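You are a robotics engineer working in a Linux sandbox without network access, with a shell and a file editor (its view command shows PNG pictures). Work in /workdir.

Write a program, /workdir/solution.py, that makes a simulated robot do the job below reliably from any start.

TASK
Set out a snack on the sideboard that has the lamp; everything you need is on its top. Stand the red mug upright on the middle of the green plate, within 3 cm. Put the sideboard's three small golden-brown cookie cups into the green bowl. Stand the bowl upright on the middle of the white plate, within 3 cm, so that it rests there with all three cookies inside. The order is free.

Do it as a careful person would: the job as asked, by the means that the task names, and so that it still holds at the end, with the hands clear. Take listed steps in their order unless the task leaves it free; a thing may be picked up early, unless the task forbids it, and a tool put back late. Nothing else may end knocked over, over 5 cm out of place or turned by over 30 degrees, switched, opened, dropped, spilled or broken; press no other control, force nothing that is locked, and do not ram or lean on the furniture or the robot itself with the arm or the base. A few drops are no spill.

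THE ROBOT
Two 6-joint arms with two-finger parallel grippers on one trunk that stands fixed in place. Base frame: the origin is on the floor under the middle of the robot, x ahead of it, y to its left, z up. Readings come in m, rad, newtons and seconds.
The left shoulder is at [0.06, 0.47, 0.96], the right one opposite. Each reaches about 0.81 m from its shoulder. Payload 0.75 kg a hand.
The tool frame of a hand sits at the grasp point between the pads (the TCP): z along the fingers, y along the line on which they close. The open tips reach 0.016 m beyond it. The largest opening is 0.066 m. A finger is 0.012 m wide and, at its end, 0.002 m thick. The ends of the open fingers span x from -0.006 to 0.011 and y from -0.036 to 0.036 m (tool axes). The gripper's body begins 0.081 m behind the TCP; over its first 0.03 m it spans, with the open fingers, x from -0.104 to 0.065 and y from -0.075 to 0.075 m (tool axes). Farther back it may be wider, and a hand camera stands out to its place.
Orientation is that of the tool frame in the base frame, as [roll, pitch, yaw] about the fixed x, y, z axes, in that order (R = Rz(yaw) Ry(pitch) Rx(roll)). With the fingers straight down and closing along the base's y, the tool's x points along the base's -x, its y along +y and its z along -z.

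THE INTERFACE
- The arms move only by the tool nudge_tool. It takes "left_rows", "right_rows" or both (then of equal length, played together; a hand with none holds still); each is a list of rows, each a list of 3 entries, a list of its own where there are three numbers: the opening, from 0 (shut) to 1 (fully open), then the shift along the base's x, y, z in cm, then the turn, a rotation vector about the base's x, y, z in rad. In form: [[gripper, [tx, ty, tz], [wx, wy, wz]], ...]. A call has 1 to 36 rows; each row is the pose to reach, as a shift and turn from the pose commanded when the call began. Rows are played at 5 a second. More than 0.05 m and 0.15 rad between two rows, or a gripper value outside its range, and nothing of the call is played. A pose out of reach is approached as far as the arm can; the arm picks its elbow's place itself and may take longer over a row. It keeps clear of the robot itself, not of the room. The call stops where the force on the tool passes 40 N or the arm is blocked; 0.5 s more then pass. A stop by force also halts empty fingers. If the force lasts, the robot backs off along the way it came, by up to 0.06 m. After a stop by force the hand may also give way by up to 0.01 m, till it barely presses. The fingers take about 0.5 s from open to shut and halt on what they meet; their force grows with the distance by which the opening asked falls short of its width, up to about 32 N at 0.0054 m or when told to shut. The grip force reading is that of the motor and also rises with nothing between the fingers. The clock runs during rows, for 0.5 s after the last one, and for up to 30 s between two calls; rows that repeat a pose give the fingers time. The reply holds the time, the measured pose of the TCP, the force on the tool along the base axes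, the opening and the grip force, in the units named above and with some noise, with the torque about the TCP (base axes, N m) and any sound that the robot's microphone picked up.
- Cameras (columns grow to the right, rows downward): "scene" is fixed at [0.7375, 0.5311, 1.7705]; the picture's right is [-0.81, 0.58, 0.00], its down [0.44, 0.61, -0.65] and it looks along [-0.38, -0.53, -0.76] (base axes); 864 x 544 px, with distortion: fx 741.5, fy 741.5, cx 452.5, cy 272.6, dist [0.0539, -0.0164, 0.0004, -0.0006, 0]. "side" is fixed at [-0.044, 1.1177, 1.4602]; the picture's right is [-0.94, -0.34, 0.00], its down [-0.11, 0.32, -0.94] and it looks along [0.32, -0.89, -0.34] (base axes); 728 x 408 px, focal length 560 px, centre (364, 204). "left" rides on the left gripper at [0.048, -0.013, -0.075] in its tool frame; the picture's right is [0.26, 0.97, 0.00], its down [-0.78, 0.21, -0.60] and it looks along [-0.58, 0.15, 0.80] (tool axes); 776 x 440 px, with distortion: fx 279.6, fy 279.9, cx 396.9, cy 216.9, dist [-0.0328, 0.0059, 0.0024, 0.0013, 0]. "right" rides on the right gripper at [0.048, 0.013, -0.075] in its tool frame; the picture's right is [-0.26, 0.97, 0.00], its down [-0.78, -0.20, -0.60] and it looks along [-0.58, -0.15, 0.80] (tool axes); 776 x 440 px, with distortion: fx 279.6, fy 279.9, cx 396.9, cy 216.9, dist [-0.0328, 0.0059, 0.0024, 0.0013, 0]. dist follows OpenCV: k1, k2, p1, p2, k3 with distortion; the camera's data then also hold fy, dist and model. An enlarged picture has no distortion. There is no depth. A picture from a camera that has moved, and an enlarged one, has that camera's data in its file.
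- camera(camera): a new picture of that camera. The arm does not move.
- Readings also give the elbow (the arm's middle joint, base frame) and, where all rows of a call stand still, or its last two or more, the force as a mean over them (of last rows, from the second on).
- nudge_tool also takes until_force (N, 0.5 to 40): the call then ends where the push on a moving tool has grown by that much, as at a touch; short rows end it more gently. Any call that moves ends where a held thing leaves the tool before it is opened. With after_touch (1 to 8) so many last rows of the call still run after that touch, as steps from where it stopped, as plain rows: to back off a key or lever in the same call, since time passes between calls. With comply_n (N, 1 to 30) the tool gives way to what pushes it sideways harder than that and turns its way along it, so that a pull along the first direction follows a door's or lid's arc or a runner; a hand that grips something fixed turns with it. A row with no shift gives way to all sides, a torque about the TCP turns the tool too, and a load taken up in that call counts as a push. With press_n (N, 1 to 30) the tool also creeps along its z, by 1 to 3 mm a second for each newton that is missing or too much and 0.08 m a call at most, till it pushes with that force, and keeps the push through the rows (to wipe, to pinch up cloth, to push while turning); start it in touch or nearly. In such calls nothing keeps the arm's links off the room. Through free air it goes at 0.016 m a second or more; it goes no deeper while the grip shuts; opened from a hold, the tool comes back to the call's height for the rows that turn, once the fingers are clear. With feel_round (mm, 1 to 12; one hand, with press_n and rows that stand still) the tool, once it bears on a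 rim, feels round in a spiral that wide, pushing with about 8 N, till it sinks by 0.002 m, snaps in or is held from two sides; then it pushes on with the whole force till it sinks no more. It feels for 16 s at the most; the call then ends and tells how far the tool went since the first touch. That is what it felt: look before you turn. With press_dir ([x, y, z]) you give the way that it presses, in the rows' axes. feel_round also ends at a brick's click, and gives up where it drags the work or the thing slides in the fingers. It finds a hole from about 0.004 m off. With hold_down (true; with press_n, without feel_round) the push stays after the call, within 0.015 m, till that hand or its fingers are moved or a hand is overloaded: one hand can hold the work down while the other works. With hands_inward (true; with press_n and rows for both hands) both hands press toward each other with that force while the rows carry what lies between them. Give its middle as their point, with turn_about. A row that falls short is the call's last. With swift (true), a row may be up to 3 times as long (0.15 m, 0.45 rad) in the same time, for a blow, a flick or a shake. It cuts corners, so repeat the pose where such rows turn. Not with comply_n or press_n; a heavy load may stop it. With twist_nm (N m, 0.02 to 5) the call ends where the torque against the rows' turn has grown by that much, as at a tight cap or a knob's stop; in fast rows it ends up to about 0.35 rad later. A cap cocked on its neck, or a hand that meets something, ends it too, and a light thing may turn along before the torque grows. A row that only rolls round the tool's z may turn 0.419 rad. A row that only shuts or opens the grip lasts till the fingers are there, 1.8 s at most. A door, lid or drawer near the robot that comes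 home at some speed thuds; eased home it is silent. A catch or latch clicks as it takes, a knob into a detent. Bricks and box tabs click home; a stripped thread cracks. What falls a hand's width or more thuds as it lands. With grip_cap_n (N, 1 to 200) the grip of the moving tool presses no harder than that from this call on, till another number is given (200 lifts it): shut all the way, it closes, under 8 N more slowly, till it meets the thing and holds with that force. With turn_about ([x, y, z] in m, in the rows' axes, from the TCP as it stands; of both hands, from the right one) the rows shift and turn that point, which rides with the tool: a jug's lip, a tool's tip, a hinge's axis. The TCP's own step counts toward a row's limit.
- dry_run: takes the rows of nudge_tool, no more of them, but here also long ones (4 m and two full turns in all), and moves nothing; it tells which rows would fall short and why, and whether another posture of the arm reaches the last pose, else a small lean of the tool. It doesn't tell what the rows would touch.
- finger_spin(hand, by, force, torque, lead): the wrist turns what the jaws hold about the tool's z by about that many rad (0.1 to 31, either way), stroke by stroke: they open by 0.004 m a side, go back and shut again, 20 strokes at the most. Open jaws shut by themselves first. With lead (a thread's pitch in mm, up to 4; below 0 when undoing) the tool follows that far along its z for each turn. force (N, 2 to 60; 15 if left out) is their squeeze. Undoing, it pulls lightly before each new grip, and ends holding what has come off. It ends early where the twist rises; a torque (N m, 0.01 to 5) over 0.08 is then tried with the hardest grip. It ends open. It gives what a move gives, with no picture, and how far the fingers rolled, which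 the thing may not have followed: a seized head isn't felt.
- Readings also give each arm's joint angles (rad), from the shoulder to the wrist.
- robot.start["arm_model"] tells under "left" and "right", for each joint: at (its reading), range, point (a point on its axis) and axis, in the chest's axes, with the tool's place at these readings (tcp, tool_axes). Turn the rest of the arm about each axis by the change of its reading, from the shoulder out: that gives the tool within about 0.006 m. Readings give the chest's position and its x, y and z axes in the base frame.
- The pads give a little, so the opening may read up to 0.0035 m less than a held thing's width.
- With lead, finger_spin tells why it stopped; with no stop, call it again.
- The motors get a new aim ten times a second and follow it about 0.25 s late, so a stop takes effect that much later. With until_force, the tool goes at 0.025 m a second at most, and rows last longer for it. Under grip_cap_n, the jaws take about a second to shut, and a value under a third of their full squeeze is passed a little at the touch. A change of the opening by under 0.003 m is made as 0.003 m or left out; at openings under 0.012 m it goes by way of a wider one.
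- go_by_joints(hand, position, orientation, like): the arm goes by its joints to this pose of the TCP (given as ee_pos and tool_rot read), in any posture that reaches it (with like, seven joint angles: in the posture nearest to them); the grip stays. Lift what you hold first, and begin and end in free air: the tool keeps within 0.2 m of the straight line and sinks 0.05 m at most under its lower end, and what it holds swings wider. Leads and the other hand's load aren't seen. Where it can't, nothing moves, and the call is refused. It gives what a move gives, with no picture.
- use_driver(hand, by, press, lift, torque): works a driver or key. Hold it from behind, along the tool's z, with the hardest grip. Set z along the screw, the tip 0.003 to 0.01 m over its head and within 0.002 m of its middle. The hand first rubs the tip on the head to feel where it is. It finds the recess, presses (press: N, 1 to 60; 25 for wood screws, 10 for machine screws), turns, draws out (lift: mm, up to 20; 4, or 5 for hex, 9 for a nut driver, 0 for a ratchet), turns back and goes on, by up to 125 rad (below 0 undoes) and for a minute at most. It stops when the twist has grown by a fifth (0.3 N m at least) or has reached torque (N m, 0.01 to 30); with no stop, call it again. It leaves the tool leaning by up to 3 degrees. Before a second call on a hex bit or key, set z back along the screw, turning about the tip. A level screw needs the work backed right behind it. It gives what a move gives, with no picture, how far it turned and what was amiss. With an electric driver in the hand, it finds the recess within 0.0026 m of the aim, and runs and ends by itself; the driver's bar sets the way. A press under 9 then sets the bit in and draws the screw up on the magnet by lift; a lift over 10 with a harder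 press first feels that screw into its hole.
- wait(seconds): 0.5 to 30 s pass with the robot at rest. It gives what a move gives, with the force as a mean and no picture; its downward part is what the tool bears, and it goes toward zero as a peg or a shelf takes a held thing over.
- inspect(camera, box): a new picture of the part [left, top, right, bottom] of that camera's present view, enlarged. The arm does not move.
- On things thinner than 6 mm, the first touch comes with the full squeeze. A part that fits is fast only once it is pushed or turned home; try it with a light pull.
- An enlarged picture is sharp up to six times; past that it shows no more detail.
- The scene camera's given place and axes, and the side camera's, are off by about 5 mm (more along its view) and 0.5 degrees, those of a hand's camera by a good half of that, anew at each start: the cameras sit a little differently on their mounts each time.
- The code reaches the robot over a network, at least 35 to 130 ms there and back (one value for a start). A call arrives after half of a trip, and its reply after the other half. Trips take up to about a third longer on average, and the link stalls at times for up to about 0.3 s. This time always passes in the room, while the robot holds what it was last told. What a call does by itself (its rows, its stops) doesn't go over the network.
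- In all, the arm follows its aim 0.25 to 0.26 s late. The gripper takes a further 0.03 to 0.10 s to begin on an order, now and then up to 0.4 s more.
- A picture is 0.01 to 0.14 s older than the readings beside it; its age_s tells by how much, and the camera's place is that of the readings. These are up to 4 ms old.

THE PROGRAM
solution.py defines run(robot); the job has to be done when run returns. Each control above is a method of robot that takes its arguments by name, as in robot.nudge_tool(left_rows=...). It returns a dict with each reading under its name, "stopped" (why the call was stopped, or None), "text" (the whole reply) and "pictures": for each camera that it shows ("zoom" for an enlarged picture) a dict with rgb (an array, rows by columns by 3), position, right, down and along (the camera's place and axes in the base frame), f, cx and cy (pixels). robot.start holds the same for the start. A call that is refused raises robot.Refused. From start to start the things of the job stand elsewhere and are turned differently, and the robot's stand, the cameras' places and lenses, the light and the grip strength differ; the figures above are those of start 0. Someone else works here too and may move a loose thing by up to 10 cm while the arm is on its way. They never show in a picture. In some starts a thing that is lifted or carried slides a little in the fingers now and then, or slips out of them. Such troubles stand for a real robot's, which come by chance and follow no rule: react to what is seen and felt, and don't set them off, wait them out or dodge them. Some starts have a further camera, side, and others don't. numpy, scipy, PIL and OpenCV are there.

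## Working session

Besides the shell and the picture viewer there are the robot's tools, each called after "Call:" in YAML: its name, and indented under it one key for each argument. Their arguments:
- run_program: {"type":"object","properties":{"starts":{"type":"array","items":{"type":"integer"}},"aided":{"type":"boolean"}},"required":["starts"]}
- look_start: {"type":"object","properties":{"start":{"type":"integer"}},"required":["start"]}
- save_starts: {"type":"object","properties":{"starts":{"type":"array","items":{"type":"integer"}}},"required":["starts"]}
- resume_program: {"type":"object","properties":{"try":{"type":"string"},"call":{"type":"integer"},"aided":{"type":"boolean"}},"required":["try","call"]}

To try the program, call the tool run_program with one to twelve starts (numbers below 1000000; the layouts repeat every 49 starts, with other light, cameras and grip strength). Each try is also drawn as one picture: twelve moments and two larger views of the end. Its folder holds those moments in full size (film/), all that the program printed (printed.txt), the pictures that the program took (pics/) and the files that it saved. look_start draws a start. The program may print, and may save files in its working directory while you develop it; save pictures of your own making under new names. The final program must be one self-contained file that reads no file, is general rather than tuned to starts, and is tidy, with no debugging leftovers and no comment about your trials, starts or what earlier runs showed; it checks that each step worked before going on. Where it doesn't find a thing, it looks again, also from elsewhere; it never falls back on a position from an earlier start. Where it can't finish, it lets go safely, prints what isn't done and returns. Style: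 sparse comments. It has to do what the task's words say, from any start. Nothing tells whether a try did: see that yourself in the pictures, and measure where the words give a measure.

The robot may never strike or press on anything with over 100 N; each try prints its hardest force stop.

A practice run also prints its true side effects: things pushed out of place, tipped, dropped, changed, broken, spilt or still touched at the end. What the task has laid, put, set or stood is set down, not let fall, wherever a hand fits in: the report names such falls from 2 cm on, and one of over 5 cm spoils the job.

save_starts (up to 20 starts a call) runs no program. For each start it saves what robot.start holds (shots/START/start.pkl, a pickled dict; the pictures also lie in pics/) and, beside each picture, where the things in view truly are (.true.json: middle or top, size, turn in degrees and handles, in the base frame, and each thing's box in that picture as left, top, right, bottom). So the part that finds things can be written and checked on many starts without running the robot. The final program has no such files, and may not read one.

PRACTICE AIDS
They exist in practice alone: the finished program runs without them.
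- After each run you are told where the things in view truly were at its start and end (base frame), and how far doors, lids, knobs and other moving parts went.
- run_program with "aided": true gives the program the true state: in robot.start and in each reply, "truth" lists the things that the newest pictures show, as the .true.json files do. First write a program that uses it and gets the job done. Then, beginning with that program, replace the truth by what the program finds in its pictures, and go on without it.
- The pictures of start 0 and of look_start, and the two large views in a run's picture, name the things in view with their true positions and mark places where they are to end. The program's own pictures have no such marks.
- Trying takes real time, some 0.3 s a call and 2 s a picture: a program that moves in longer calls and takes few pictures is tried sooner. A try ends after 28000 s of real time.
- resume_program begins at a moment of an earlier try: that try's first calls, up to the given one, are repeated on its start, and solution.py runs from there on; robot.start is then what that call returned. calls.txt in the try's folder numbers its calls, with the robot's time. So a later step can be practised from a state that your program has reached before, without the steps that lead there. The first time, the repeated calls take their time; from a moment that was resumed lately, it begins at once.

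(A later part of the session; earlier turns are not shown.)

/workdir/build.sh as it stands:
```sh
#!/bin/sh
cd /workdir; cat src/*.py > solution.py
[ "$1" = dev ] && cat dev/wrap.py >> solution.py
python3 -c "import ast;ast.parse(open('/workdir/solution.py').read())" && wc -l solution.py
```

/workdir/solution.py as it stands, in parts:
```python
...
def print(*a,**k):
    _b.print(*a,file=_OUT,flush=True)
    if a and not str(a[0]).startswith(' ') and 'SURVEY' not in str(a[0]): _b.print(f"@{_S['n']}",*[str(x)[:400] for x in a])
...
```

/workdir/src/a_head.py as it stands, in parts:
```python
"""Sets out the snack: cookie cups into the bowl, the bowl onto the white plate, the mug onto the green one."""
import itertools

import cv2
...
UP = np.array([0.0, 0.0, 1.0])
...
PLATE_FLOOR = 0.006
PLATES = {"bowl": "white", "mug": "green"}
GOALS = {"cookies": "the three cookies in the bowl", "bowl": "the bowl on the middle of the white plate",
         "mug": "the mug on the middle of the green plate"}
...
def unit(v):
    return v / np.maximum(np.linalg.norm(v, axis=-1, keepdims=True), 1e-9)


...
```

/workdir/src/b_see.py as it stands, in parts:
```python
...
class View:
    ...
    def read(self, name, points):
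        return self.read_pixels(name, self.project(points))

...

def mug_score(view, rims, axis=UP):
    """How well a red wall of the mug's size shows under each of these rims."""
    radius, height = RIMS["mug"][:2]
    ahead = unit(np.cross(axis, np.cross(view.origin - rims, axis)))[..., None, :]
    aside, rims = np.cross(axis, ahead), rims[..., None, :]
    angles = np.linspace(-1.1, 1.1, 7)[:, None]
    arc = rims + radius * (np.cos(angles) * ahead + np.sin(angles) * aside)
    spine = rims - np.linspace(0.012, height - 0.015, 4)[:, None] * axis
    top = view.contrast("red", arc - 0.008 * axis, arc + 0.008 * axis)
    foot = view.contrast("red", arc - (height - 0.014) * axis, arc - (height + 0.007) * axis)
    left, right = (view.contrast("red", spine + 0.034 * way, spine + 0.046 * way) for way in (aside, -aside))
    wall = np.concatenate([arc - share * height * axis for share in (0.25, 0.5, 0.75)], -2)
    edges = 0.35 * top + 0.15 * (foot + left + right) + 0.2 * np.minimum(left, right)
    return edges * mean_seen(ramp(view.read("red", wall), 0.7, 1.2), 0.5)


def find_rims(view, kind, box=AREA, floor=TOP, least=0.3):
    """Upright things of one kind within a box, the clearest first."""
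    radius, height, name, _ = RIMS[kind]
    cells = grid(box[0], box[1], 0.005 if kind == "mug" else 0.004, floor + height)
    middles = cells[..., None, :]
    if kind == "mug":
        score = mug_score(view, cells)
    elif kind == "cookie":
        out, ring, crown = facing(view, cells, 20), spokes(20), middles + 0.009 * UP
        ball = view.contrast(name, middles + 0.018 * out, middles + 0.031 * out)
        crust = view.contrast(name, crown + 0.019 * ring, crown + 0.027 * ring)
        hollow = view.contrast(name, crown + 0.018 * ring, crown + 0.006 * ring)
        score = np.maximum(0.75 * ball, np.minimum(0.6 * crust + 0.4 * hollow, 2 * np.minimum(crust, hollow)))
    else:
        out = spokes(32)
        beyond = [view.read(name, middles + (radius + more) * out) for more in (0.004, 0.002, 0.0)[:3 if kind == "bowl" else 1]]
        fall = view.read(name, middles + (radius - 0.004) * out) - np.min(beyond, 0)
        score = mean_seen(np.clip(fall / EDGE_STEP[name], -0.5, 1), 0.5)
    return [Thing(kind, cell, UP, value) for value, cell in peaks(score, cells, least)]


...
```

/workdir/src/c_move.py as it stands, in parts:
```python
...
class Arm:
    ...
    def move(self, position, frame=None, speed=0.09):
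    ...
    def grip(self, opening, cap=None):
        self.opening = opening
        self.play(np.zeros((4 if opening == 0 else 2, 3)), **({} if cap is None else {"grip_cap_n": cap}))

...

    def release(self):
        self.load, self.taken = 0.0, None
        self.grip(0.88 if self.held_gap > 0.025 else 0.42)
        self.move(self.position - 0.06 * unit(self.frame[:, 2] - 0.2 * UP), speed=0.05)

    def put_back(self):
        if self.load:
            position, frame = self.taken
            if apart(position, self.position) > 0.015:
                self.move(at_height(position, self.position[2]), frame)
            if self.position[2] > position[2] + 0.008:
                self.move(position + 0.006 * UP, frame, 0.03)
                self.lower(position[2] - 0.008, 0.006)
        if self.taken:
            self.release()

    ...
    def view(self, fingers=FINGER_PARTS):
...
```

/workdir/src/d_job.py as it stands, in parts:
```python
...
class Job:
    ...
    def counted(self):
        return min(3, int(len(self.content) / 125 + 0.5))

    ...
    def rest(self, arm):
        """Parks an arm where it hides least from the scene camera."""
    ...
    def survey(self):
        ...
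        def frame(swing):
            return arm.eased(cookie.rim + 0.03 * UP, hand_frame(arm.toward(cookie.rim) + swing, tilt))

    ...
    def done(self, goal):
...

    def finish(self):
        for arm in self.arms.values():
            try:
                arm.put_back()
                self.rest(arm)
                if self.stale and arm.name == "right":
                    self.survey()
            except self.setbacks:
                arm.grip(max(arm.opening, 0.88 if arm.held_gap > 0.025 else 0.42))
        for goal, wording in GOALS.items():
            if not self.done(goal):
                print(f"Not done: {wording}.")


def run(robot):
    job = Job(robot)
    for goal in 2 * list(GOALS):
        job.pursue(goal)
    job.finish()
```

View /workdir/runs/014_start38/film.png

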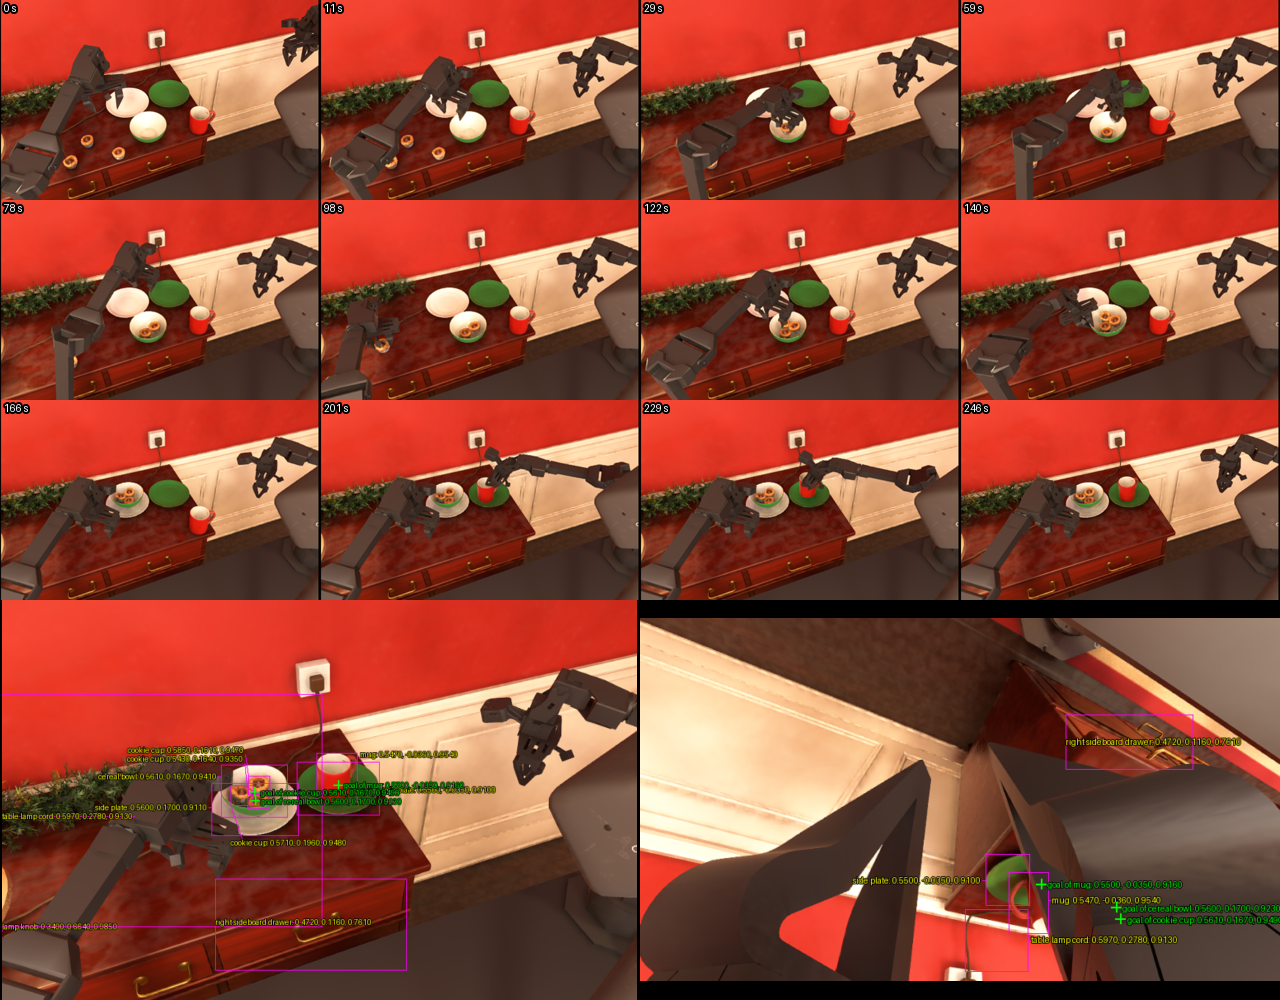

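```bash
cd /workdir; python3 - <<'E'
import re
p='src/d_job.py'; s=open(p).read()
s=s.replace("return min(3, int(len(self.content) / 125 + 0.5))","return min(3, round(len(self.content) / COOKIE_SPOTS))")
old=s[s.index("    def finish(self):"):s.index("def run(robot):")]
new='''    def clear_away(self, arm):
        try:
            arm.put_back()
            self.rest(arm)
        except self.setbacks:
            arm.let_go()

    def finish(self):
        for arm in self.arms.values():
            self.clear_away(arm)
        if self.stale:
            with contextlib.suppress(*self.setbacks):
                self.survey()
        for goal, wording in GOALS.items():
            if not self.done(goal):
                print(f"Not done: {wording}.")


'''
s=s.replace(old,new)
open(p,'w').write(s)
p='src/c_move.py'; s=open(p).read()
old=s[s.index("    def release(self):"):s.index("    def put_back(self):")]
new='''    def let_go(self):
        self.load, self.taken = 0.0, None
        self.grip(0.88 if self.held_gap > 0.025 else 0.42)

    def release(self):
        self.let_go()
        self.move(self.position - 0.06 * unit(self.frame[:, 2] - 0.2 * UP), speed=0.05)

'''
s=s.replace(old,new)
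open(p,'w').write(s)
p='src/a_head.py'; s=open(p).read()
s=s.replace("import itertools\n","import contextlib\nimport itertools\n")
s=s.replace('PLATES = {"bowl"','COOKIE_SPOTS = 132  # spots of the 4 mm grid that a cookie covers in the bowl\nPLATES = {"bowl"')
open(p,'w').write(s)
p='src/b_see.py'; s=open(p).read()
old=s[s.index("def mug_score("):s.index("def find_rims(")]
new=old.replace("def mug_score(view, rims, axis=UP):","def mug_score(view, rims):").replace("ahead = unit(np.cross(axis, np.cross(view.origin - rims, axis)))[..., None, :]","ahead = unit((view.origin - rims) * [1, 1, 0])[..., None, :]").replace("axis","UP")
s=s.replace(old,new)
s=s.replace("""        beyond = [view.read(name, middles + (radius + more) * out) for more in (0.004, 0.002, 0.0)[:3 if kind == "bowl" else 1]]
""","""        margins = (0.004, 0.002, 0.0) if kind == "bowl" else (0.004,)
        beyond = [view.read(name, middles + (radius + margin) * out) for margin in margins]
""")
open(p,'w').write(s)
print(new)
E
./build.sh; awk 'length>120{print FILENAME": "FNR": "length}' solution.py; python3 -m pyflakes solution.py 2>&1 | head; ./build.sh dev; df -h /workdir | tail -1; du -sh runs
```

```text
def mug_score(view, rims):
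    """How well a red wall of the mug's size shows under each of these rims."""
    radius, height = RIMS["mug"][:2]
    ahead = unit((view.origin - rims) * [1, 1, 0])[..., None, :]
    aside, rims = np.cross(UP, ahead), rims[..., None, :]
    angles = np.linspace(-1.1, 1.1, 7)[:, None]
    arc = rims + radius * (np.cos(angles) * ahead + np.sin(angles) * aside)
    spine = rims - np.linspace(0.012, height - 0.015, 4)[:, None] * UP
    top = view.contrast("red", arc - 0.008 * UP, arc + 0.008 * UP)
    foot = view.contrast("red", arc - (height - 0.014) * UP, arc - (height + 0.007) * UP)
    left, right = (view.contrast("red", spine + 0.034 * way, spine + 0.046 * way) for way in (aside, -aside))
    wall = np.concatenate([arc - share * height * UP for share in (0.25, 0.5, 0.75)], -2)
    edges = 0.35 * top + 0.15 * (foot + left + right) + 0.2 * np.minimum(left, right)
    return edges * mean_seen(ramp(view.read("red", wall), 0.7, 1.2), 0.5)



1082 solution.py
python3.13: No module named pyflakes
1167 solution.py
/dev/vda        252G  4.0G   78G   5% /
2.3G	runs
```

Call:
run_program:
  starts: [58,59,60,61,62,63,64,65,66,67,68,69]
  aided: true

```text
start 58: the program ran to its end; ended at 191 s after 140 calls; force stops 0; side effects: none; picture: runs/015_start58/film.png
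truly, at the start (base frame, m): mug middle [0.397, -0.116, 0.947], turned -90.0 degrees; side plate middle [0.55, -0.135, 0.91], turned -90.0 degrees; cookie cup middle [0.291, 0.189, 0.92], turned 19.0 degrees; cereal bowl middle [0.38, 0.05, 0.934], turned -90.0 degrees; cookie cup middle [0.378, 0.238, 0.921], turned -67.0 degrees; cookie cup middle [0.299, 0.293, 0.92], turned -18.0 degrees; side plate middle [0.56, 0.07, 0.911], turned -90.0 degrees; table lamp cord middle [0.597, 0.178, 0.913]; lamp knob middle [0.349, 0.564, 0.985], turned to 90.0 degrees (shut 0.0, open 90.0)
truly, at the end (base frame, m): mug middle [0.545, -0.146, 0.954], turned -107.0 degrees; side plate middle [0.55, -0.135, 0.91], turned -90.0 degrees; cookie cup middle [0.542, 0.062, 0.935], turned 75.0 degrees; cereal bowl middle [0.558, 0.068, 0.941], turned -35.0 degrees; cookie cup middle [0.579, 0.088, 0.946], turned 15.0 degrees; cookie cup middle [0.579, 0.043, 0.949], turned -42.0 degrees; side plate middle [0.56, 0.07, 0.911], turned -90.0 degrees; lamp knob middle [0.349, 0.564, 0.985], turned to 90.0 degrees (shut 0.0, open 90.0); table lamp middle [0.349, 0.652, 1.075], turned -90.0 degrees; table lamp cord middle [0.597, 0.178, 0.913]
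truly, parts that move: lamp knob turns from 0 (shut) to 90 (open) degrees: 90 at the start, 90 to 90 on the way, 90 at the end; right sideboard drawer slides from 0 (shut) to 340 (open) mm: 0 at the start, 0 to 0 on the way, 0 at the end; wide sideboard drawer slides from 0 (shut) to 340 (open) mm: 0 at the start, 0 to 0 on the way, 0 at the end
@140 END 140 calls 189s real 334

start 59: the program ran to its end; ended at 196 s after 140 calls; force stops 0; side effects: none; picture: runs/015_start59/film.png
truly, at the start (base frame, m): mug middle [0.351, -0.156, 0.947], turned -90.0 degrees; side plate middle [0.55, -0.135, 0.91], turned -90.0 degrees; cookie cup middle [0.329, 0.174, 0.92], turned -176.0 degrees; cereal bowl middle [0.349, 0.043, 0.934], turned 179.0 degrees; cookie cup middle [0.423, 0.161, 0.921], turned -95.0 degrees; cookie cup middle [0.343, 0.35, 0.92], turned -136.0 degrees; side plate middle [0.56, 0.07, 0.911], turned -90.0 degrees; table lamp cord middle [0.597, 0.178, 0.913]; lamp knob middle [0.349, 0.564, 0.985], turned to 90.0 degrees (shut 0.0, open 90.0); right sideboard drawer middle [0.472, 0.016, 0.761], slid to 0.0 (shut 0.0, open 0.34)
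truly, at the end (base frame, m): mug middle [0.543, -0.148, 0.954], turned -105.0 degrees; side plate middle [0.55, -0.135, 0.91], turned -90.0 degrees; cookie cup middle [0.582, 0.078, 0.945], turned -89.0 degrees; cereal bowl middle [0.559, 0.065, 0.941], turned -138.0 degrees; cookie cup middle [0.54, 0.064, 0.936], turned 0.0 degrees; cookie cup middle [0.57, 0.034, 0.949], turned 177.0 degrees; side plate middle [0.56, 0.07, 0.911], turned -90.0 degrees; lamp knob middle [0.349, 0.564, 0.985], turned to 90.0 degrees (shut 0.0, open 90.0); table lamp middle [0.349, 0.652, 1.075], turned -90.0 degrees; table lamp cord middle [0.597, 0.178, 0.913]
truly, parts that move: lamp knob turns from 0 (shut) to 90 (open) degrees: 90 at the start, 90 to 90 on the way, 90 at the end; right sideboard drawer slides from 0 (shut) to 340 (open) mm: 0 at the start, 0 to 0 on the way, 0 at the end
@140 END 140 calls 193s real 337

start 60: the program ran to its end; ended at 188 s after 136 calls; force stops 0; side effects: none; picture: runs/015_start60/film.png
truly, at the start (base frame, m): mug middle [0.348, -0.111, 0.947], turned -90.0 degrees; side plate middle [0.55, -0.135, 0.91], turned -90.0 degrees; cookie cup middle [0.328, 0.181, 0.92], turned 28.0 degrees; cereal bowl middle [0.38, 0.05, 0.934], turned -90.0 degrees; cookie cup middle [0.418, 0.169, 0.921], turned -2.0 degrees; cookie cup middle [0.349, 0.272, 0.92], turned 175.0 degrees; side plate middle [0.56, 0.07, 0.911], turned -90.0 degrees; lamp knob middle [0.349, 0.564, 0.985], turned to 90.0 degrees (shut 0.0, open 90.0); table lamp cord middle [0.597, 0.178, 0.913]
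truly, at the end (base frame, m): mug middle [0.549, -0.148, 0.954], turned -94.0 degrees; side plate middle [0.55, -0.135, 0.91], turned -90.0 degrees; cookie cup middle [0.578, 0.09, 0.946], turned 122.0 degrees; cereal bowl middle [0.563, 0.066, 0.941], turned -27.0 degrees; cookie cup middle [0.546, 0.059, 0.936], turned 89.0 degrees; cookie cup middle [0.589, 0.047, 0.949], turned 154.0 degrees; side plate middle [0.56, 0.07, 0.911], turned -90.0 degrees; table lamp middle [0.349, 0.652, 1.075], turned -90.0 degrees; table lamp cord middle [0.597, 0.178, 0.913]
truly, parts that move: lamp knob turns from 0 (shut) to 90 (open) degrees: 90 at the start, 90 to 90 on the way, 90 at the end; right sideboard drawer slides from 0 (shut) to 340 (open) mm: 0 at the start, 0 to 0 on the way, 0 at the end; wide sideboard drawer slides from 0 (shut) to 340 (open) mm: 0 at the start, 0 to 0 on the way, 0 at the end
@136 END 136 calls 185s real 324

start 61: the program ran to its end; ended at 203 s after 139 calls; force stops 0; side effects: none; picture: runs/015_start61/film.png
truly, at the start (base frame, m): mug middle [0.324, -0.103, 0.947], turned -90.0 degrees; side plate middle [0.539, -0.156, 0.91], turned 87.0 degrees; cookie cup middle [0.302, 0.169, 0.92], turned -157.0 degrees; cereal bowl middle [0.38, 0.05, 0.934], turned -90.0 degrees; cookie cup middle [0.415, 0.173, 0.921], turned -93.0 degrees; cookie cup middle [0.352, 0.37, 0.92], turned 97.0 degrees; side plate middle [0.56, 0.07, 0.911], turned -90.0 degrees; table lamp cord middle [0.597, 0.178, 0.913]; lamp knob middle [0.349, 0.564, 0.985], turned to 90.0 degrees (shut 0.0, open 90.0)
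truly, at the end (base frame, m): mug middle [0.532, -0.161, 0.954], turned -111.0 degrees; side plate middle [0.539, -0.156, 0.91], turned 87.0 degrees; cookie cup middle [0.583, 0.047, 0.948], turned -134.0 degrees; cereal bowl middle [0.562, 0.07, 0.941], turned -28.0 degrees; cookie cup middle [0.544, 0.067, 0.936], turned -43.0 degrees; cookie cup middle [0.581, 0.093, 0.946], turned 167.0 degrees; side plate middle [0.559, 0.07, 0.911], turned -90.0 degrees; lamp knob middle [0.349, 0.564, 0.985], turned to 90.0 degrees (shut 0.0, open 90.0); table lamp middle [0.349, 0.652, 1.075], turned -90.0 degrees; table lamp cord middle [0.597, 0.178, 0.913]
truly, parts that move: lamp knob turns from 0 (shut) to 90 (open) degrees: 90 at the start, 90 to 90 on the way, 90 at the end; right sideboard drawer slides from 0 (shut) to 340 (open) mm: 0 at the start, 0 to 0 on the way, 0 at the end; wide sideboard drawer slides from 0 (shut) to 340 (open) mm: 0 at the start, 0 to 0 on the way, 0 at the end
@139 END 139 calls 200s real 339

start 62: the program ran to its end; ended at 189 s after 138 calls; force stops 0; side effects: none; picture: runs/015_start62/film.png
truly, at the start (base frame, m): mug middle [0.299, -0.138, 0.947], turned -90.0 degrees; side plate middle [0.55, -0.135, 0.91], turned -90.0 degrees; cookie cup middle [0.304, 0.181, 0.92], turned 111.0 degrees; cereal bowl middle [0.38, 0.05, 0.934], turned -90.0 degrees; cookie cup middle [0.428, 0.207, 0.921], turned -91.0 degrees; cookie cup middle [0.332, 0.362, 0.92], turned -56.0 degrees; side plate middle [0.56, 0.07, 0.911], turned -90.0 degrees; table lamp cord middle [0.597, 0.178, 0.913]
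truly, at the end (base frame, m): mug middle [0.541, -0.146, 0.954], turned -106.0 degrees; side plate middle [0.55, -0.135, 0.91], turned -90.0 degrees; cookie cup middle [0.545, 0.065, 0.935], turned 172.0 degrees; cereal bowl middle [0.563, 0.066, 0.941], turned -31.0 degrees; cookie cup middle [0.585, 0.048, 0.947], turned -93.0 degrees; cookie cup middle [0.577, 0.093, 0.947], turned 26.0 degrees; side plate middle [0.56, 0.07, 0.911], turned -90.0 degrees; lamp knob middle [0.349, 0.564, 0.985], turned to 90.0 degrees (shut 0.0, open 90.0); table lamp middle [0.349, 0.652, 1.075], turned -90.0 degrees; table lamp cord middle [0.597, 0.178, 0.913]
truly, parts that move: lamp knob turns from 0 (shut) to 90 (open) degrees: 90 at the start, 90 to 90 on the way, 90 at the end; right sideboard drawer slides from 0 (shut) to 340 (open) mm: 0 at the start, 0 to 0 on the way, 0 at the end; wide sideboard drawer slides from 0 (shut) to 340 (open) mm: 0 at the start, 0 to 0 on the way, 0 at the end
@138 END 138 calls 186s real 324

start 63: the program ran to its end; ended at 202 s after 140 calls; force stops 0; side effects: none; picture: runs/015_start63/film.png
truly, at the start (base frame, m): mug middle [0.4, -0.046, 0.947], turned -90.0 degrees; side plate middle [0.55, -0.035, 0.91], turned -90.0 degrees; cookie cup middle [0.327, 0.275, 0.92], turned -127.0 degrees; cereal bowl middle [0.328, 0.121, 0.934], turned 3.0 degrees; cookie cup middle [0.391, 0.421, 0.921], turned 164.0 degrees; cookie cup middle [0.306, 0.43, 0.92], turned 125.0 degrees; side plate middle [0.56, 0.17, 0.911], turned -90.0 degrees; lamp knob middle [0.349, 0.664, 0.985], turned to 90.0 degrees (shut 0.0, open 90.0); table lamp middle [0.349, 0.752, 1.075], turned -90.0 degrees; table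 lamp cord middle [0.597, 0.278, 0.913]
truly, at the end (base frame, m): mug middle [0.549, -0.051, 0.954], turned -101.0 degrees; side plate middle [0.55, -0.035, 0.91], turned -90.0 degrees; cookie cup middle [0.56, 0.176, 0.935], turned -175.0 degrees; cereal bowl middle [0.562, 0.158, 0.941], turned -17.0 degrees; cookie cup middle [0.549, 0.133, 0.946], turned 63.0 degrees; cookie cup middle [0.592, 0.148, 0.948], turned 123.0 degrees; side plate middle [0.56, 0.17, 0.911], turned -90.0 degrees; lamp knob middle [0.349, 0.664, 0.985], turned to 90.0 degrees (shut 0.0, open 90.0); table lamp cord middle [0.597, 0.278, 0.913]; right sideboard drawer middle [0.472, 0.116, 0.761], slid to 0.0 (shut 0.0, open 0.34)
truly, parts that move: lamp knob turns from 0 (shut) to 90 (open) degrees: 90 at the start, 90 to 90 on the way, 90 at the end; right sideboard drawer slides from 0 (shut) to 340 (open) mm: 0 at the start, 0 to 0 on the way, 0 at the end; wide sideboard drawer slides from 0 (shut) to 340 (open) mm: 0 at the start, 0 to 0 on the way, 0 at the end
@128 Looking again: the mug slid in the fingers.
@140 END 140 calls 199s real 332

start 64: the program ran to its end; ended at 243 s after 171 calls; force stops 0; side effects: none; picture: runs/015_start64/film.png
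truly, at the start (base frame, m): mug middle [0.332, -0.116, 0.947], turned -90.0 degrees; side plate middle [0.55, -0.135, 0.91], turned -90.0 degrees; cookie cup middle [0.331, 0.178, 0.92], turned 120.0 degrees; cereal bowl middle [0.319, 0.054, 0.934], turned 177.0 degrees; cookie cup middle [0.42, 0.288, 0.921], turned 109.0 degrees; cookie cup middle [0.339, 0.376, 0.92], turned -106.0 degrees; side plate middle [0.56, 0.07, 0.911], turned -90.0 degrees; lamp knob middle [0.349, 0.564, 0.985], turned to 90.0 degrees (shut 0.0, open 90.0); table lamp cord middle [0.597, 0.178, 0.913]; table lamp middle [0.349, 0.652, 1.075], turned -90.0 degrees
truly, at the end (base frame, m): mug middle [0.549, -0.142, 0.954], turned -92.0 degrees; side plate middle [0.55, -0.135, 0.91], turned -90.0 degrees; cookie cup middle [0.541, 0.068, 0.935], turned 166.0 degrees; cereal bowl middle [0.56, 0.068, 0.941], turned -137.0 degrees; cookie cup middle [0.579, 0.047, 0.947], turned 102.0 degrees; cookie cup middle [0.577, 0.092, 0.941], turned -42.0 degrees; side plate middle [0.56, 0.07, 0.911], turned -90.0 degrees; lamp knob middle [0.349, 0.564, 0.985], turned to 90.0 degrees (shut 0.0, open 90.0); table lamp middle [0.349, 0.652, 1.075], turned -90.0 degrees; table lamp cord middle [0.597, 0.178, 0.913]
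truly, parts that move: lamp knob turns from 0 (shut) to 90 (open) degrees: 90 at the start, 90 to 90 on the way, 90 at the end; right sideboard drawer slides from 0 (shut) to 340 (open) mm: 0 at the start, 0 to 0 on the way, 0 at the end; wide sideboard drawer slides from 0 (shut) to 340 (open) mm: 0 at the start, 0 to 0 on the way, 0 at the end
@99 Looking again: the bowl slid in the fingers.
@171 END 171 calls 240s real 431

start 65: the program ran to its end; ended at 223 s after 161 calls; force stops 0; side effects: none; picture: runs/015_start65/film.png
truly, at the start (base frame, m): mug middle [0.371, -0.184, 0.947], turned -90.0 degrees; side plate middle [0.6, -0.185, 0.91], turned -90.0 degrees; cookie cup middle [0.352, 0.121, 0.92], turned 154.0 degrees; cereal bowl middle [0.403, -0.011, 0.934], turned -91.0 degrees; cookie cup middle [0.431, 0.127, 0.921], turned -69.0 degrees; cookie cup middle [0.389, 0.199, 0.92], turned 175.0 degrees; side plate middle [0.61, 0.02, 0.911], turned -90.0 degrees; lamp knob middle [0.399, 0.514, 0.985], turned to 90.0 degrees (shut 0.0, open 90.0)
truly, at the end (base frame, m): mug middle [0.61, -0.189, 0.954], turned -50.0 degrees; side plate middle [0.6, -0.185, 0.91], turned -90.0 degrees; cookie cup middle [0.62, 0.051, 0.941], turned -104.0 degrees; cereal bowl middle [0.605, 0.028, 0.941], turned -35.0 degrees; cookie cup middle [0.586, 0.021, 0.937], turned -34.0 degrees; cookie cup middle [0.627, 0.006, 0.948], turned 175.0 degrees; side plate middle [0.61, 0.02, 0.911], turned -90.0 degrees; lamp knob middle [0.399, 0.514, 0.985], turned to 90.0 degrees (shut 0.0, open 90.0); table lamp middle [0.399, 0.602, 1.075], turned -90.0 degrees
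truly, parts that move: lamp knob turns from 0 (shut) to 90 (open) degrees: 90 at the start, 90 to 90 on the way, 90 at the end; right sideboard drawer slides from 0 (shut) to 340 (open) mm: 0 at the start, 0 to 0 on the way, 0 at the end; wide sideboard drawer slides from 0 (shut) to 340 (open) mm: 0 at the start, 0 to 0 on the way, 0 at the end
@148 Looking again: the mug slid in the fingers.
@161 END 161 calls 220s real 370

start 66: the program ran to its end; ended at 317 s after 231 calls; force stops 0; side effects: mug red tipped; picture: runs/015_start66/film.png
truly, at the start (base frame, m): mug middle [0.309, -0.175, 0.947], turned -90.0 degrees; side plate middle [0.55, -0.135, 0.91], turned -90.0 degrees; cookie cup middle [0.304, 0.18, 0.92], turned -97.0 degrees; cereal bowl middle [0.341, 0.016, 0.934], turned 70.0 degrees; cookie cup middle [0.41, 0.18, 0.921], turned -90.0 degrees; cookie cup middle [0.34, 0.27, 0.92], turned -144.0 degrees; side plate middle [0.56, 0.07, 0.911], turned -90.0 degrees; table lamp cord middle [0.597, 0.178, 0.913]; lamp knob middle [0.349, 0.564, 0.985], turned to 90.0 degrees (shut 0.0, open 90.0)
truly, at the end (base frame, m): mug middle [0.405, -0.179, 0.935], turned -124.0 degrees; side plate middle [0.55, -0.135, 0.91], turned -89.0 degrees; cookie cup middle [0.57, 0.08, 0.935], turned -139.0 degrees; cereal bowl middle [0.563, 0.064, 0.941], turned 45.0 degrees; cookie cup middle [0.548, 0.041, 0.945], turned -168.0 degrees; cookie cup middle [0.592, 0.045, 0.951], turned -135.0 degrees; side plate middle [0.56, 0.07, 0.911], turned -90.0 degrees; table lamp cord middle [0.597, 0.178, 0.913]; lamp knob middle [0.349, 0.564, 0.985], turned to 90.0 degrees (shut 0.0, open 90.0); right sideboard drawer middle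 [0.472, 0.016, 0.761], slid to 0.0 (shut 0.0, open 0.34)
truly, parts that move: lamp knob turns from 0 (shut) to 90 (open) degrees: 90 at the start, 90 to 90 on the way, 90 at the end; right sideboard drawer slides from 0 (shut) to 340 (open) mm: 0 at the start, 0 to 0 on the way, 0 at the end
@120 !!STOP stopped in row 9 (right hand): the held thing left the tool; the commanded pose is now the measured one
@120 Looking again: the right hand lost what it held.
@136 Looking again: the mug is not where it was.
@150 Looking again: the mug is not where it was.
@164 Looking again: the mug is not where it was.
@178 Looking again: the mug is not where it was.
@192 Looking again: the mug is not where it was.
@206 Looking again: the mug is not where it was.
@220 Looking again: the mug is not where it was.
@231 Not done: the mug on the middle of the green plate.
@231 END 231 calls 317s real 625

start 67: the program ran to its end; ended at 210 s after 138 calls; force stops 0; side effects: none; picture: runs/015_start67/film.png
truly, at the start (base frame, m): mug middle [0.291, -0.155, 0.947], turned -90.0 degrees; side plate middle [0.55, -0.135, 0.91], turned -90.0 degrees; cookie cup middle [0.315, 0.174, 0.92], turned 111.0 degrees; cereal bowl middle [0.329, 0.023, 0.934], turned -16.0 degrees; cookie cup middle [0.409, 0.166, 0.921], turned -177.0 degrees; cookie cup middle [0.349, 0.356, 0.92], turned -84.0 degrees; side plate middle [0.56, 0.07, 0.911], turned -90.0 degrees; table lamp cord middle [0.597, 0.178, 0.913]; lamp knob middle [0.349, 0.564, 0.985], turned to 90.0 degrees (shut 0.0, open 90.0); right sideboard drawer middle [0.472, 0.016, 0.761], slid to 0.0 (shut 0.0, open 0.34)
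truly, at the end (base frame, m): mug middle [0.548, -0.141, 0.954], turned -111.0 degrees; side plate middle [0.55, -0.135, 0.91], turned -90.0 degrees; cookie cup middle [0.56, 0.086, 0.935], turned 71.0 degrees; cereal bowl middle [0.557, 0.068, 0.941], turned -44.0 degrees; cookie cup middle [0.539, 0.047, 0.945], turned 102.0 degrees; cookie cup middle [0.586, 0.053, 0.95], turned -93.0 degrees; side plate middle [0.56, 0.07, 0.911], turned -90.0 degrees; lamp knob middle [0.349, 0.564, 0.985], turned to 90.0 degrees (shut 0.0, open 90.0); table lamp middle [0.349, 0.652, 1.075], turned -90.0 degrees; table lamp cord middle [0.597, 0.178, 0.913]
truly, parts that move: lamp knob turns from 0 (shut) to 90 (open) degrees: 90 at the start, 90 to 90 on the way, 90 at the end; right sideboard drawer slides from 0 (shut) to 340 (open) mm: 0 at the start, 0 to 0 on the way, 0 at the end; wide sideboard drawer slides from 0 (shut) to 340 (open) mm: 0 at the start, 0 to 0 on the way, 0 at the end
@138 END 138 calls 207s real 337

start 68: the program ran to its end; ended at 189 s after 133 calls; force stops 0; side effects: none; picture: runs/015_start68/film.png
truly, at the start (base frame, m): mug middle [0.352, -0.193, 0.947], turned -90.0 degrees; side plate middle [0.55, -0.135, 0.91], turned -90.0 degrees; cookie cup middle [0.302, 0.179, 0.92], turned 126.0 degrees; cereal bowl middle [0.335, 0.036, 0.934], turned 19.0 degrees; cookie cup middle [0.42, 0.22, 0.921], turned -81.0 degrees; cookie cup middle [0.344, 0.295, 0.92], turned -24.0 degrees; side plate middle [0.56, 0.07, 0.911], turned -90.0 degrees; table lamp cord middle [0.597, 0.178, 0.913]; lamp knob middle [0.349, 0.564, 0.985], turned to 90.0 degrees (shut 0.0, open 90.0)
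truly, at the end (base frame, m): mug middle [0.546, -0.148, 0.954], turned -97.0 degrees; side plate middle [0.55, -0.135, 0.91], turned -90.0 degrees; cookie cup middle [0.569, 0.083, 0.935], turned 95.0 degrees; cereal bowl middle [0.565, 0.066, 0.941], turned -8.0 degrees; cookie cup middle [0.546, 0.044, 0.945], turned -175.0 degrees; cookie cup middle [0.592, 0.047, 0.949], turned -15.0 degrees; side plate middle [0.56, 0.07, 0.911], turned -90.0 degrees; lamp knob middle [0.349, 0.564, 0.985], turned to 90.0 degrees (shut 0.0, open 90.0); table lamp middle [0.349, 0.652, 1.075], turned -90.0 degrees; table lamp cord middle [0.597, 0.178, 0.913]
truly, parts that move: lamp knob turns from 0 (shut) to 90 (open) degrees: 90 at the start, 90 to 90 on the way, 90 at the end; right sideboard drawer slides from 0 (shut) to 340 (open) mm: 0 at the start, 0 to 0 on the way, 0 at the end
@133 END 133 calls 186s real 339

start 69: the program ran to its end; ended at 206 s after 144 calls; force stops 0; side effects: none; picture: runs/015_start69/film.png
truly, at the start (base frame, m): mug middle [0.41, -0.233, 0.947], turned -90.0 degrees; side plate middle [0.6, -0.185, 0.91], turned -90.0 degrees; cookie cup middle [0.341, 0.128, 0.92], turned 86.0 degrees; cereal bowl middle [0.389, -0.052, 0.934], turned -65.0 degrees; cookie cup middle [0.468, 0.188, 0.921], turned -116.0 degrees; cookie cup middle [0.389, 0.275, 0.92], turned -97.0 degrees; side plate middle [0.61, 0.02, 0.911], turned -90.0 degrees
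truly, at the end (base frame, m): mug middle [0.6, -0.186, 0.954], turned -97.0 degrees; side plate middle [0.6, -0.185, 0.91], turned -90.0 degrees; cookie cup middle [0.587, 0.024, 0.936], turned 128.0 degrees; cereal bowl middle [0.606, 0.026, 0.941], turned -8.0 degrees; cookie cup middle [0.627, 0.041, 0.945], turned -48.0 degrees; cookie cup middle [0.62, -0.004, 0.944], turned -94.0 degrees; side plate middle [0.61, 0.02, 0.911], turned -90.0 degrees; table lamp middle [0.399, 0.602, 1.075], turned -90.0 degrees
truly, parts that move: lamp knob turns from 0 (shut) to 90 (open) degrees: 90 at the start, 90 to 90 on the way, 90 at the end; right sideboard drawer slides from 0 (shut) to 340 (open) mm: 0 at the start, 0 to 0 on the way, 0 at the end; wide sideboard drawer slides from 0 (shut) to 340 (open) mm: 0 at the start, 0 to 0 on the way, 0 at the end
@144 END 144 calls 203s real 371
```

```bash
cd /workdir; awk '/ look mug/{f=1} f' runs/015_start66/log.txt | cut -c1-220 | head -42; echo; for s in 63 65; do awk '/ look mug/{f=1} f' runs/015_start$s/log.txt | cut -c1-220| grep -v ' fit ' | head -32; echo; done
```

```text
  113 look mug[308 -162 994] tr0.82 tl0 e[-1 -6 0]/0 mt0.86 handle[-0 -100] v0.40
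   114 168s r mv[271 -148 1020] e[-1 2 -3] F[-0 1 7] g29.0
  115 look mug[311 -162 994] tr0.81 tl0 e[2 -6 0]/0 mt0.86 handle[-13 -99] v0.84
   116 170s r mv[284 -136 981] e[-1 -2 -1] F[1 1 6] g29.0
  117 grip (0, 200) g6.1 f33.2 at[283 -137 980]
      ~118 mug [311 -169 994] tilt 3 d47
   118 173s r mv[283 -137 1016] e[4 5 11] F[-0 3 -11] g6.1
  119 tracked mug[315 -157 1038] tr0.71 tl2 e[3 -7 -3]/3 drop 3 bottom 43
      ~120 mug [405 -179 935] tilt 79 d111
!!STOP stopped in row 9 (right hand): the held thing left the tool; the commanded pose is now the measured one
Looking again: the right hand lost what it held.
  121 grip (0.42,) g28.0 f0.1 at[446 -119 1023]
   122 181s r mv[431 -132 1080] e[1 2 2] F[2 0 -8] g28.0
   123 185s r mv[267 -313 1090] e[-3 -2 5] F[9 9 5] g28.0
  125 fit bowl[562 56 974] -> bowl[564 58 974] tr0.99 tl1 e[1 -6 -1]/1
  126 fit mug[311 -162 994] -> None
  127 fit mug[415 -190 994] -> None
  128 fit mug[415 -215 994] -> None
  129 fit mug[420 -165 994] -> None
  130 fit green[552 -140 919] -> green[551 -139 919] tr0.95 tl0 e[1 -4 0]/0
  131 fit white[560 68 920] -> white[560 65 920] tr1.00 tl0 e[0 -5 0]/1
   132 192s l mv[300 200 1110] e[1 -2 -6] F[-10 12 -10] g65.6
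  133 fit mug[311 -162 994] -> None
  133 fit mug[490 -250 994] -> mug[507 -247 994] tr0.66 tl1 e[94 -85 12]/79
133 SURVEY bias[6 -11] bowl[564 58 974] tr0.99 tl1 e[1 -6 -1]/1 | green[551 -139 919] tr0.95 tl0 e[1 -4 0]/0 | white[560 65 920] tr1.00 tl0 e[0 -5 0]/1 | mug[507 -247 994] tr0.66 tl1 e[94 -85 12]/79
   134 196s l mv[189 244 1090] e[2 2 6] F[6 -10 7] g65.6
   135 199s r mv[464 -227 1060] e[0 -1 -4] F[-14 -6 -5] g28.0
  136 fit mug[507 -247 994] -> None
Looking again: the mug is not where it was.
   137 203s r mv[267 -313 1090] e[-1 -1 3] F[10 6 5] g28.0
  139 fit bowl[564 58 974] -> bowl[564 58 974] tr0.99 tl1 e[1 -6 -1]/1
  140 fit mug[507 -247 994] -> None
  141 fit mug[415 -185 994] -> None
  142 fit mug[415 -210 994] -> None
  143 fit mug[410 -235 994] -> None
  144 fit green[552 -140 919] -> green[551 -139 919] tr0.95 tl1 e[1 -4 0]/0
  145 fit white[560 68 920] -> white[560 65 920] tr1.00 tl0 e[-0 -5 0]/1
   146 210s l mv[300 200 1110] e[2 -1 -4] F[-10 9 -10] g65.6
  147 fit mug[507 -247 994] -> mug[513 -261 994] tr0.60 tl0 e[100 -99 12]/79
147 SURVEY bias[6 -11] bowl[564 58 974] tr0.99 tl1 e[1 -6 -1]/1 | green[551 -139 919] tr0.95 tl1 e[1 -4 0]/0 | white[560 65 920] tr1.00 tl0 e[-0 -5 0]/1 | mug[513 -261 994] tr0.60 tl0 e[100 -99 12]/79
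   148 214s l mv[189 244 1090] e[-3 4 3] F[7 -10 6] g65.6
   149 217s r mv[471 -240 1060] e[-1 -1 -2] F[-14 -8 -4] g28.0

  120 look mug[394 -22 998] tr0.90 tl0 e[-6 5 4]/0 mt0.83 handle[-13 -99] v0.42
   121 174s r mv[350 -19 1018] e[-2 2 -1] F[-8 -14 -2] g29.0
  122 look mug[395 -23 997] tr0.93 tl0 e[-5 4 3]/0 mt0.83 handle[-13 -99] v0.98
   123 176s r mv[367 2 985] e[0 -0 2] F[-8 -13 0] g29.0
  124 grip (0, 200) g8.9 f20.9 at[369 1 987]
      ~125 mug [399 -43 990] tilt 3 d41
   125 179s r mv[369 1 1023] e[2 2 5] F[1 0 -12] g8.9
  126 tracked mug[403 -16 1033] tr0.68 tl6 e[3 8 -4]/3 drop 4 bottom 36
      ~127 mug [549 -52 960] tilt 6 d153
   127 183s r mv[533 -6 1030] e[-1 -2 2] F[-21 -20 -11] g3.6
  128 tracked mug[560 -34 1013] tr0.72 tl6 e[4 -1 6]/6 drop 28 bottom 16
Looking again: the mug slid in the fingers.
      ~129 mug [555 -51 955] tilt 1 d8
   129 186s r mv[532 -8 993] e[2 2 29] F[10 12 19] g3.6
  131 lower [979 6] True at[534 -6 1022]
  132 grip (0.42,) g27.6 f0.0 at[534 -6 1022]
      ~133 mug [549 -51 954] tilt 0 d6
   133 192s r mv[506 -31 1069] e[-0 -3 -41] F[17 16 1] g27.6
   134 193s r mv[506 -34 1040] e[-0 1 1] F[4 4 -6] g27.6
   135 199s r mv[320 -470 1090] e[-3 1 9] F[1 1 -9] g27.6
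140 SURVEY bias[8 -6] bowl[566 164 974] tr0.98 tl2 e[4 6 -1]/1 | mug[557 -28 1000] tr0.95 tl0 e[4 5 -1]/0 | green[554 -31 919] tr1.00 tl1 e[4 4 0]/0 | white[563 175 920] tr0.99 tl1 e[3 5 0]/1
END 140 calls 199s real 332

  117 look mug[377 -158 995] tr0.91 tl0 e[6 7 1]/0 mt0.77 handle[-0 -100] v0.44
   118 165s r mv[339 -143 1020] e[2 1 1] F[-8 -8 -2] g29.0
  119 look mug[378 -157 993] tr0.81 tl0 e[7 8 -1]/0 mt0.77 handle[-0 -100] v0.82
   120 168s r mv[353 -129 981] e[0 -3 -4] F[-1 0 6] g29.0
   121 169s r mv[353 -129 981] e[3 3 2] F[-7 -10 -4] g29.0
      ~122 mug [390 -175 950] tilt 3 d21
  122 grip (0, 200) g5.9 f26.2 at[356 -125 983]
      ~123 mug [392 -167 986] tilt 10 d37
   123 172s r mv[356 -125 1019] e[1 3 8] F[1 3 -11] g5.1
  124 tracked mug[382 -150 1037] tr0.80 tl12 e[-2 -0 3]/10 drop -1 bottom 38
      ~125 mug [611 -200 984] tilt 12 d222
   125 176s r mv[586 -146 1027] e[1 -1 -2] F[-22 -14 -10] g5.1
  126 tracked mug[602 -181 1035] tr0.85 tl15 e[-7 -1 4]/12 drop -2 bottom 35
  held guess foot[623 -170 944] used foot[620 -169 943] plate[600 -183 919]
      ~128 mug [593 -206 975] tilt 10 d21
   128 180s r mv[569 -153 1014] e[2 1 2] F[24 14 -1] g5.0
      ~129 mug [588 -208 956] tilt 8 d20
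   129 181s r mv[569 -153 997] e[-3 -1 -1] F[22 14 2] g5.0
  132 lower [979 8] True at[565 -152 994]
      ~133 mug [595 -202 954] tilt 0 d7
  133 grip (0.42,) g27.8 f0.0 at[565 -152 992]
   134 186s r mv[544 -164 1047] e[2 3 4] F[5 3 -6] g27.8
  handle [-26 -97 0]
   135 190s r mv[267 -313 1090] e[-2 -2 7] F[9 6 5] g27.8
140 SURVEY bias[7 17] bowl[606 31 974] tr0.99 tl1 e[1 3 -1]/1 | mug[589 -185 1000] tr0.98 tl1 e[0 -1 -1]/0 | green[601 -183 919] tr1.00 tl0 e[1 2 0]/0 | white[611 23 920] tr0.98 tl1 e[1 3 0]/1
   141 198s r mv[539 -170 1063] e[-3 1 -4] F[-15 -8 -4] g27.8
  142 look mug[594 -179 1002] tr0.91 tl0 e[5 5 1]/0 mt0.80 handle[38 -92] v0.34
   143 201s r mv[562 -154 1027] e[2 -1 -0] F[-17 -10 -5] g27.8
  144 look mug[594 -178 1001] tr0.91 tl0 e[5 6 0]/0 mt0.83 handle[38 -92] v0.66
   145 203s r mv[578 -144 988] e[-0 2 -1] F[-18 -13 -3] g27.8
      ~146 mug [605 -196 956] tilt 3 d12
  146 grip (0, 200) g6.1 f26.3 at[578 -141 988]
```

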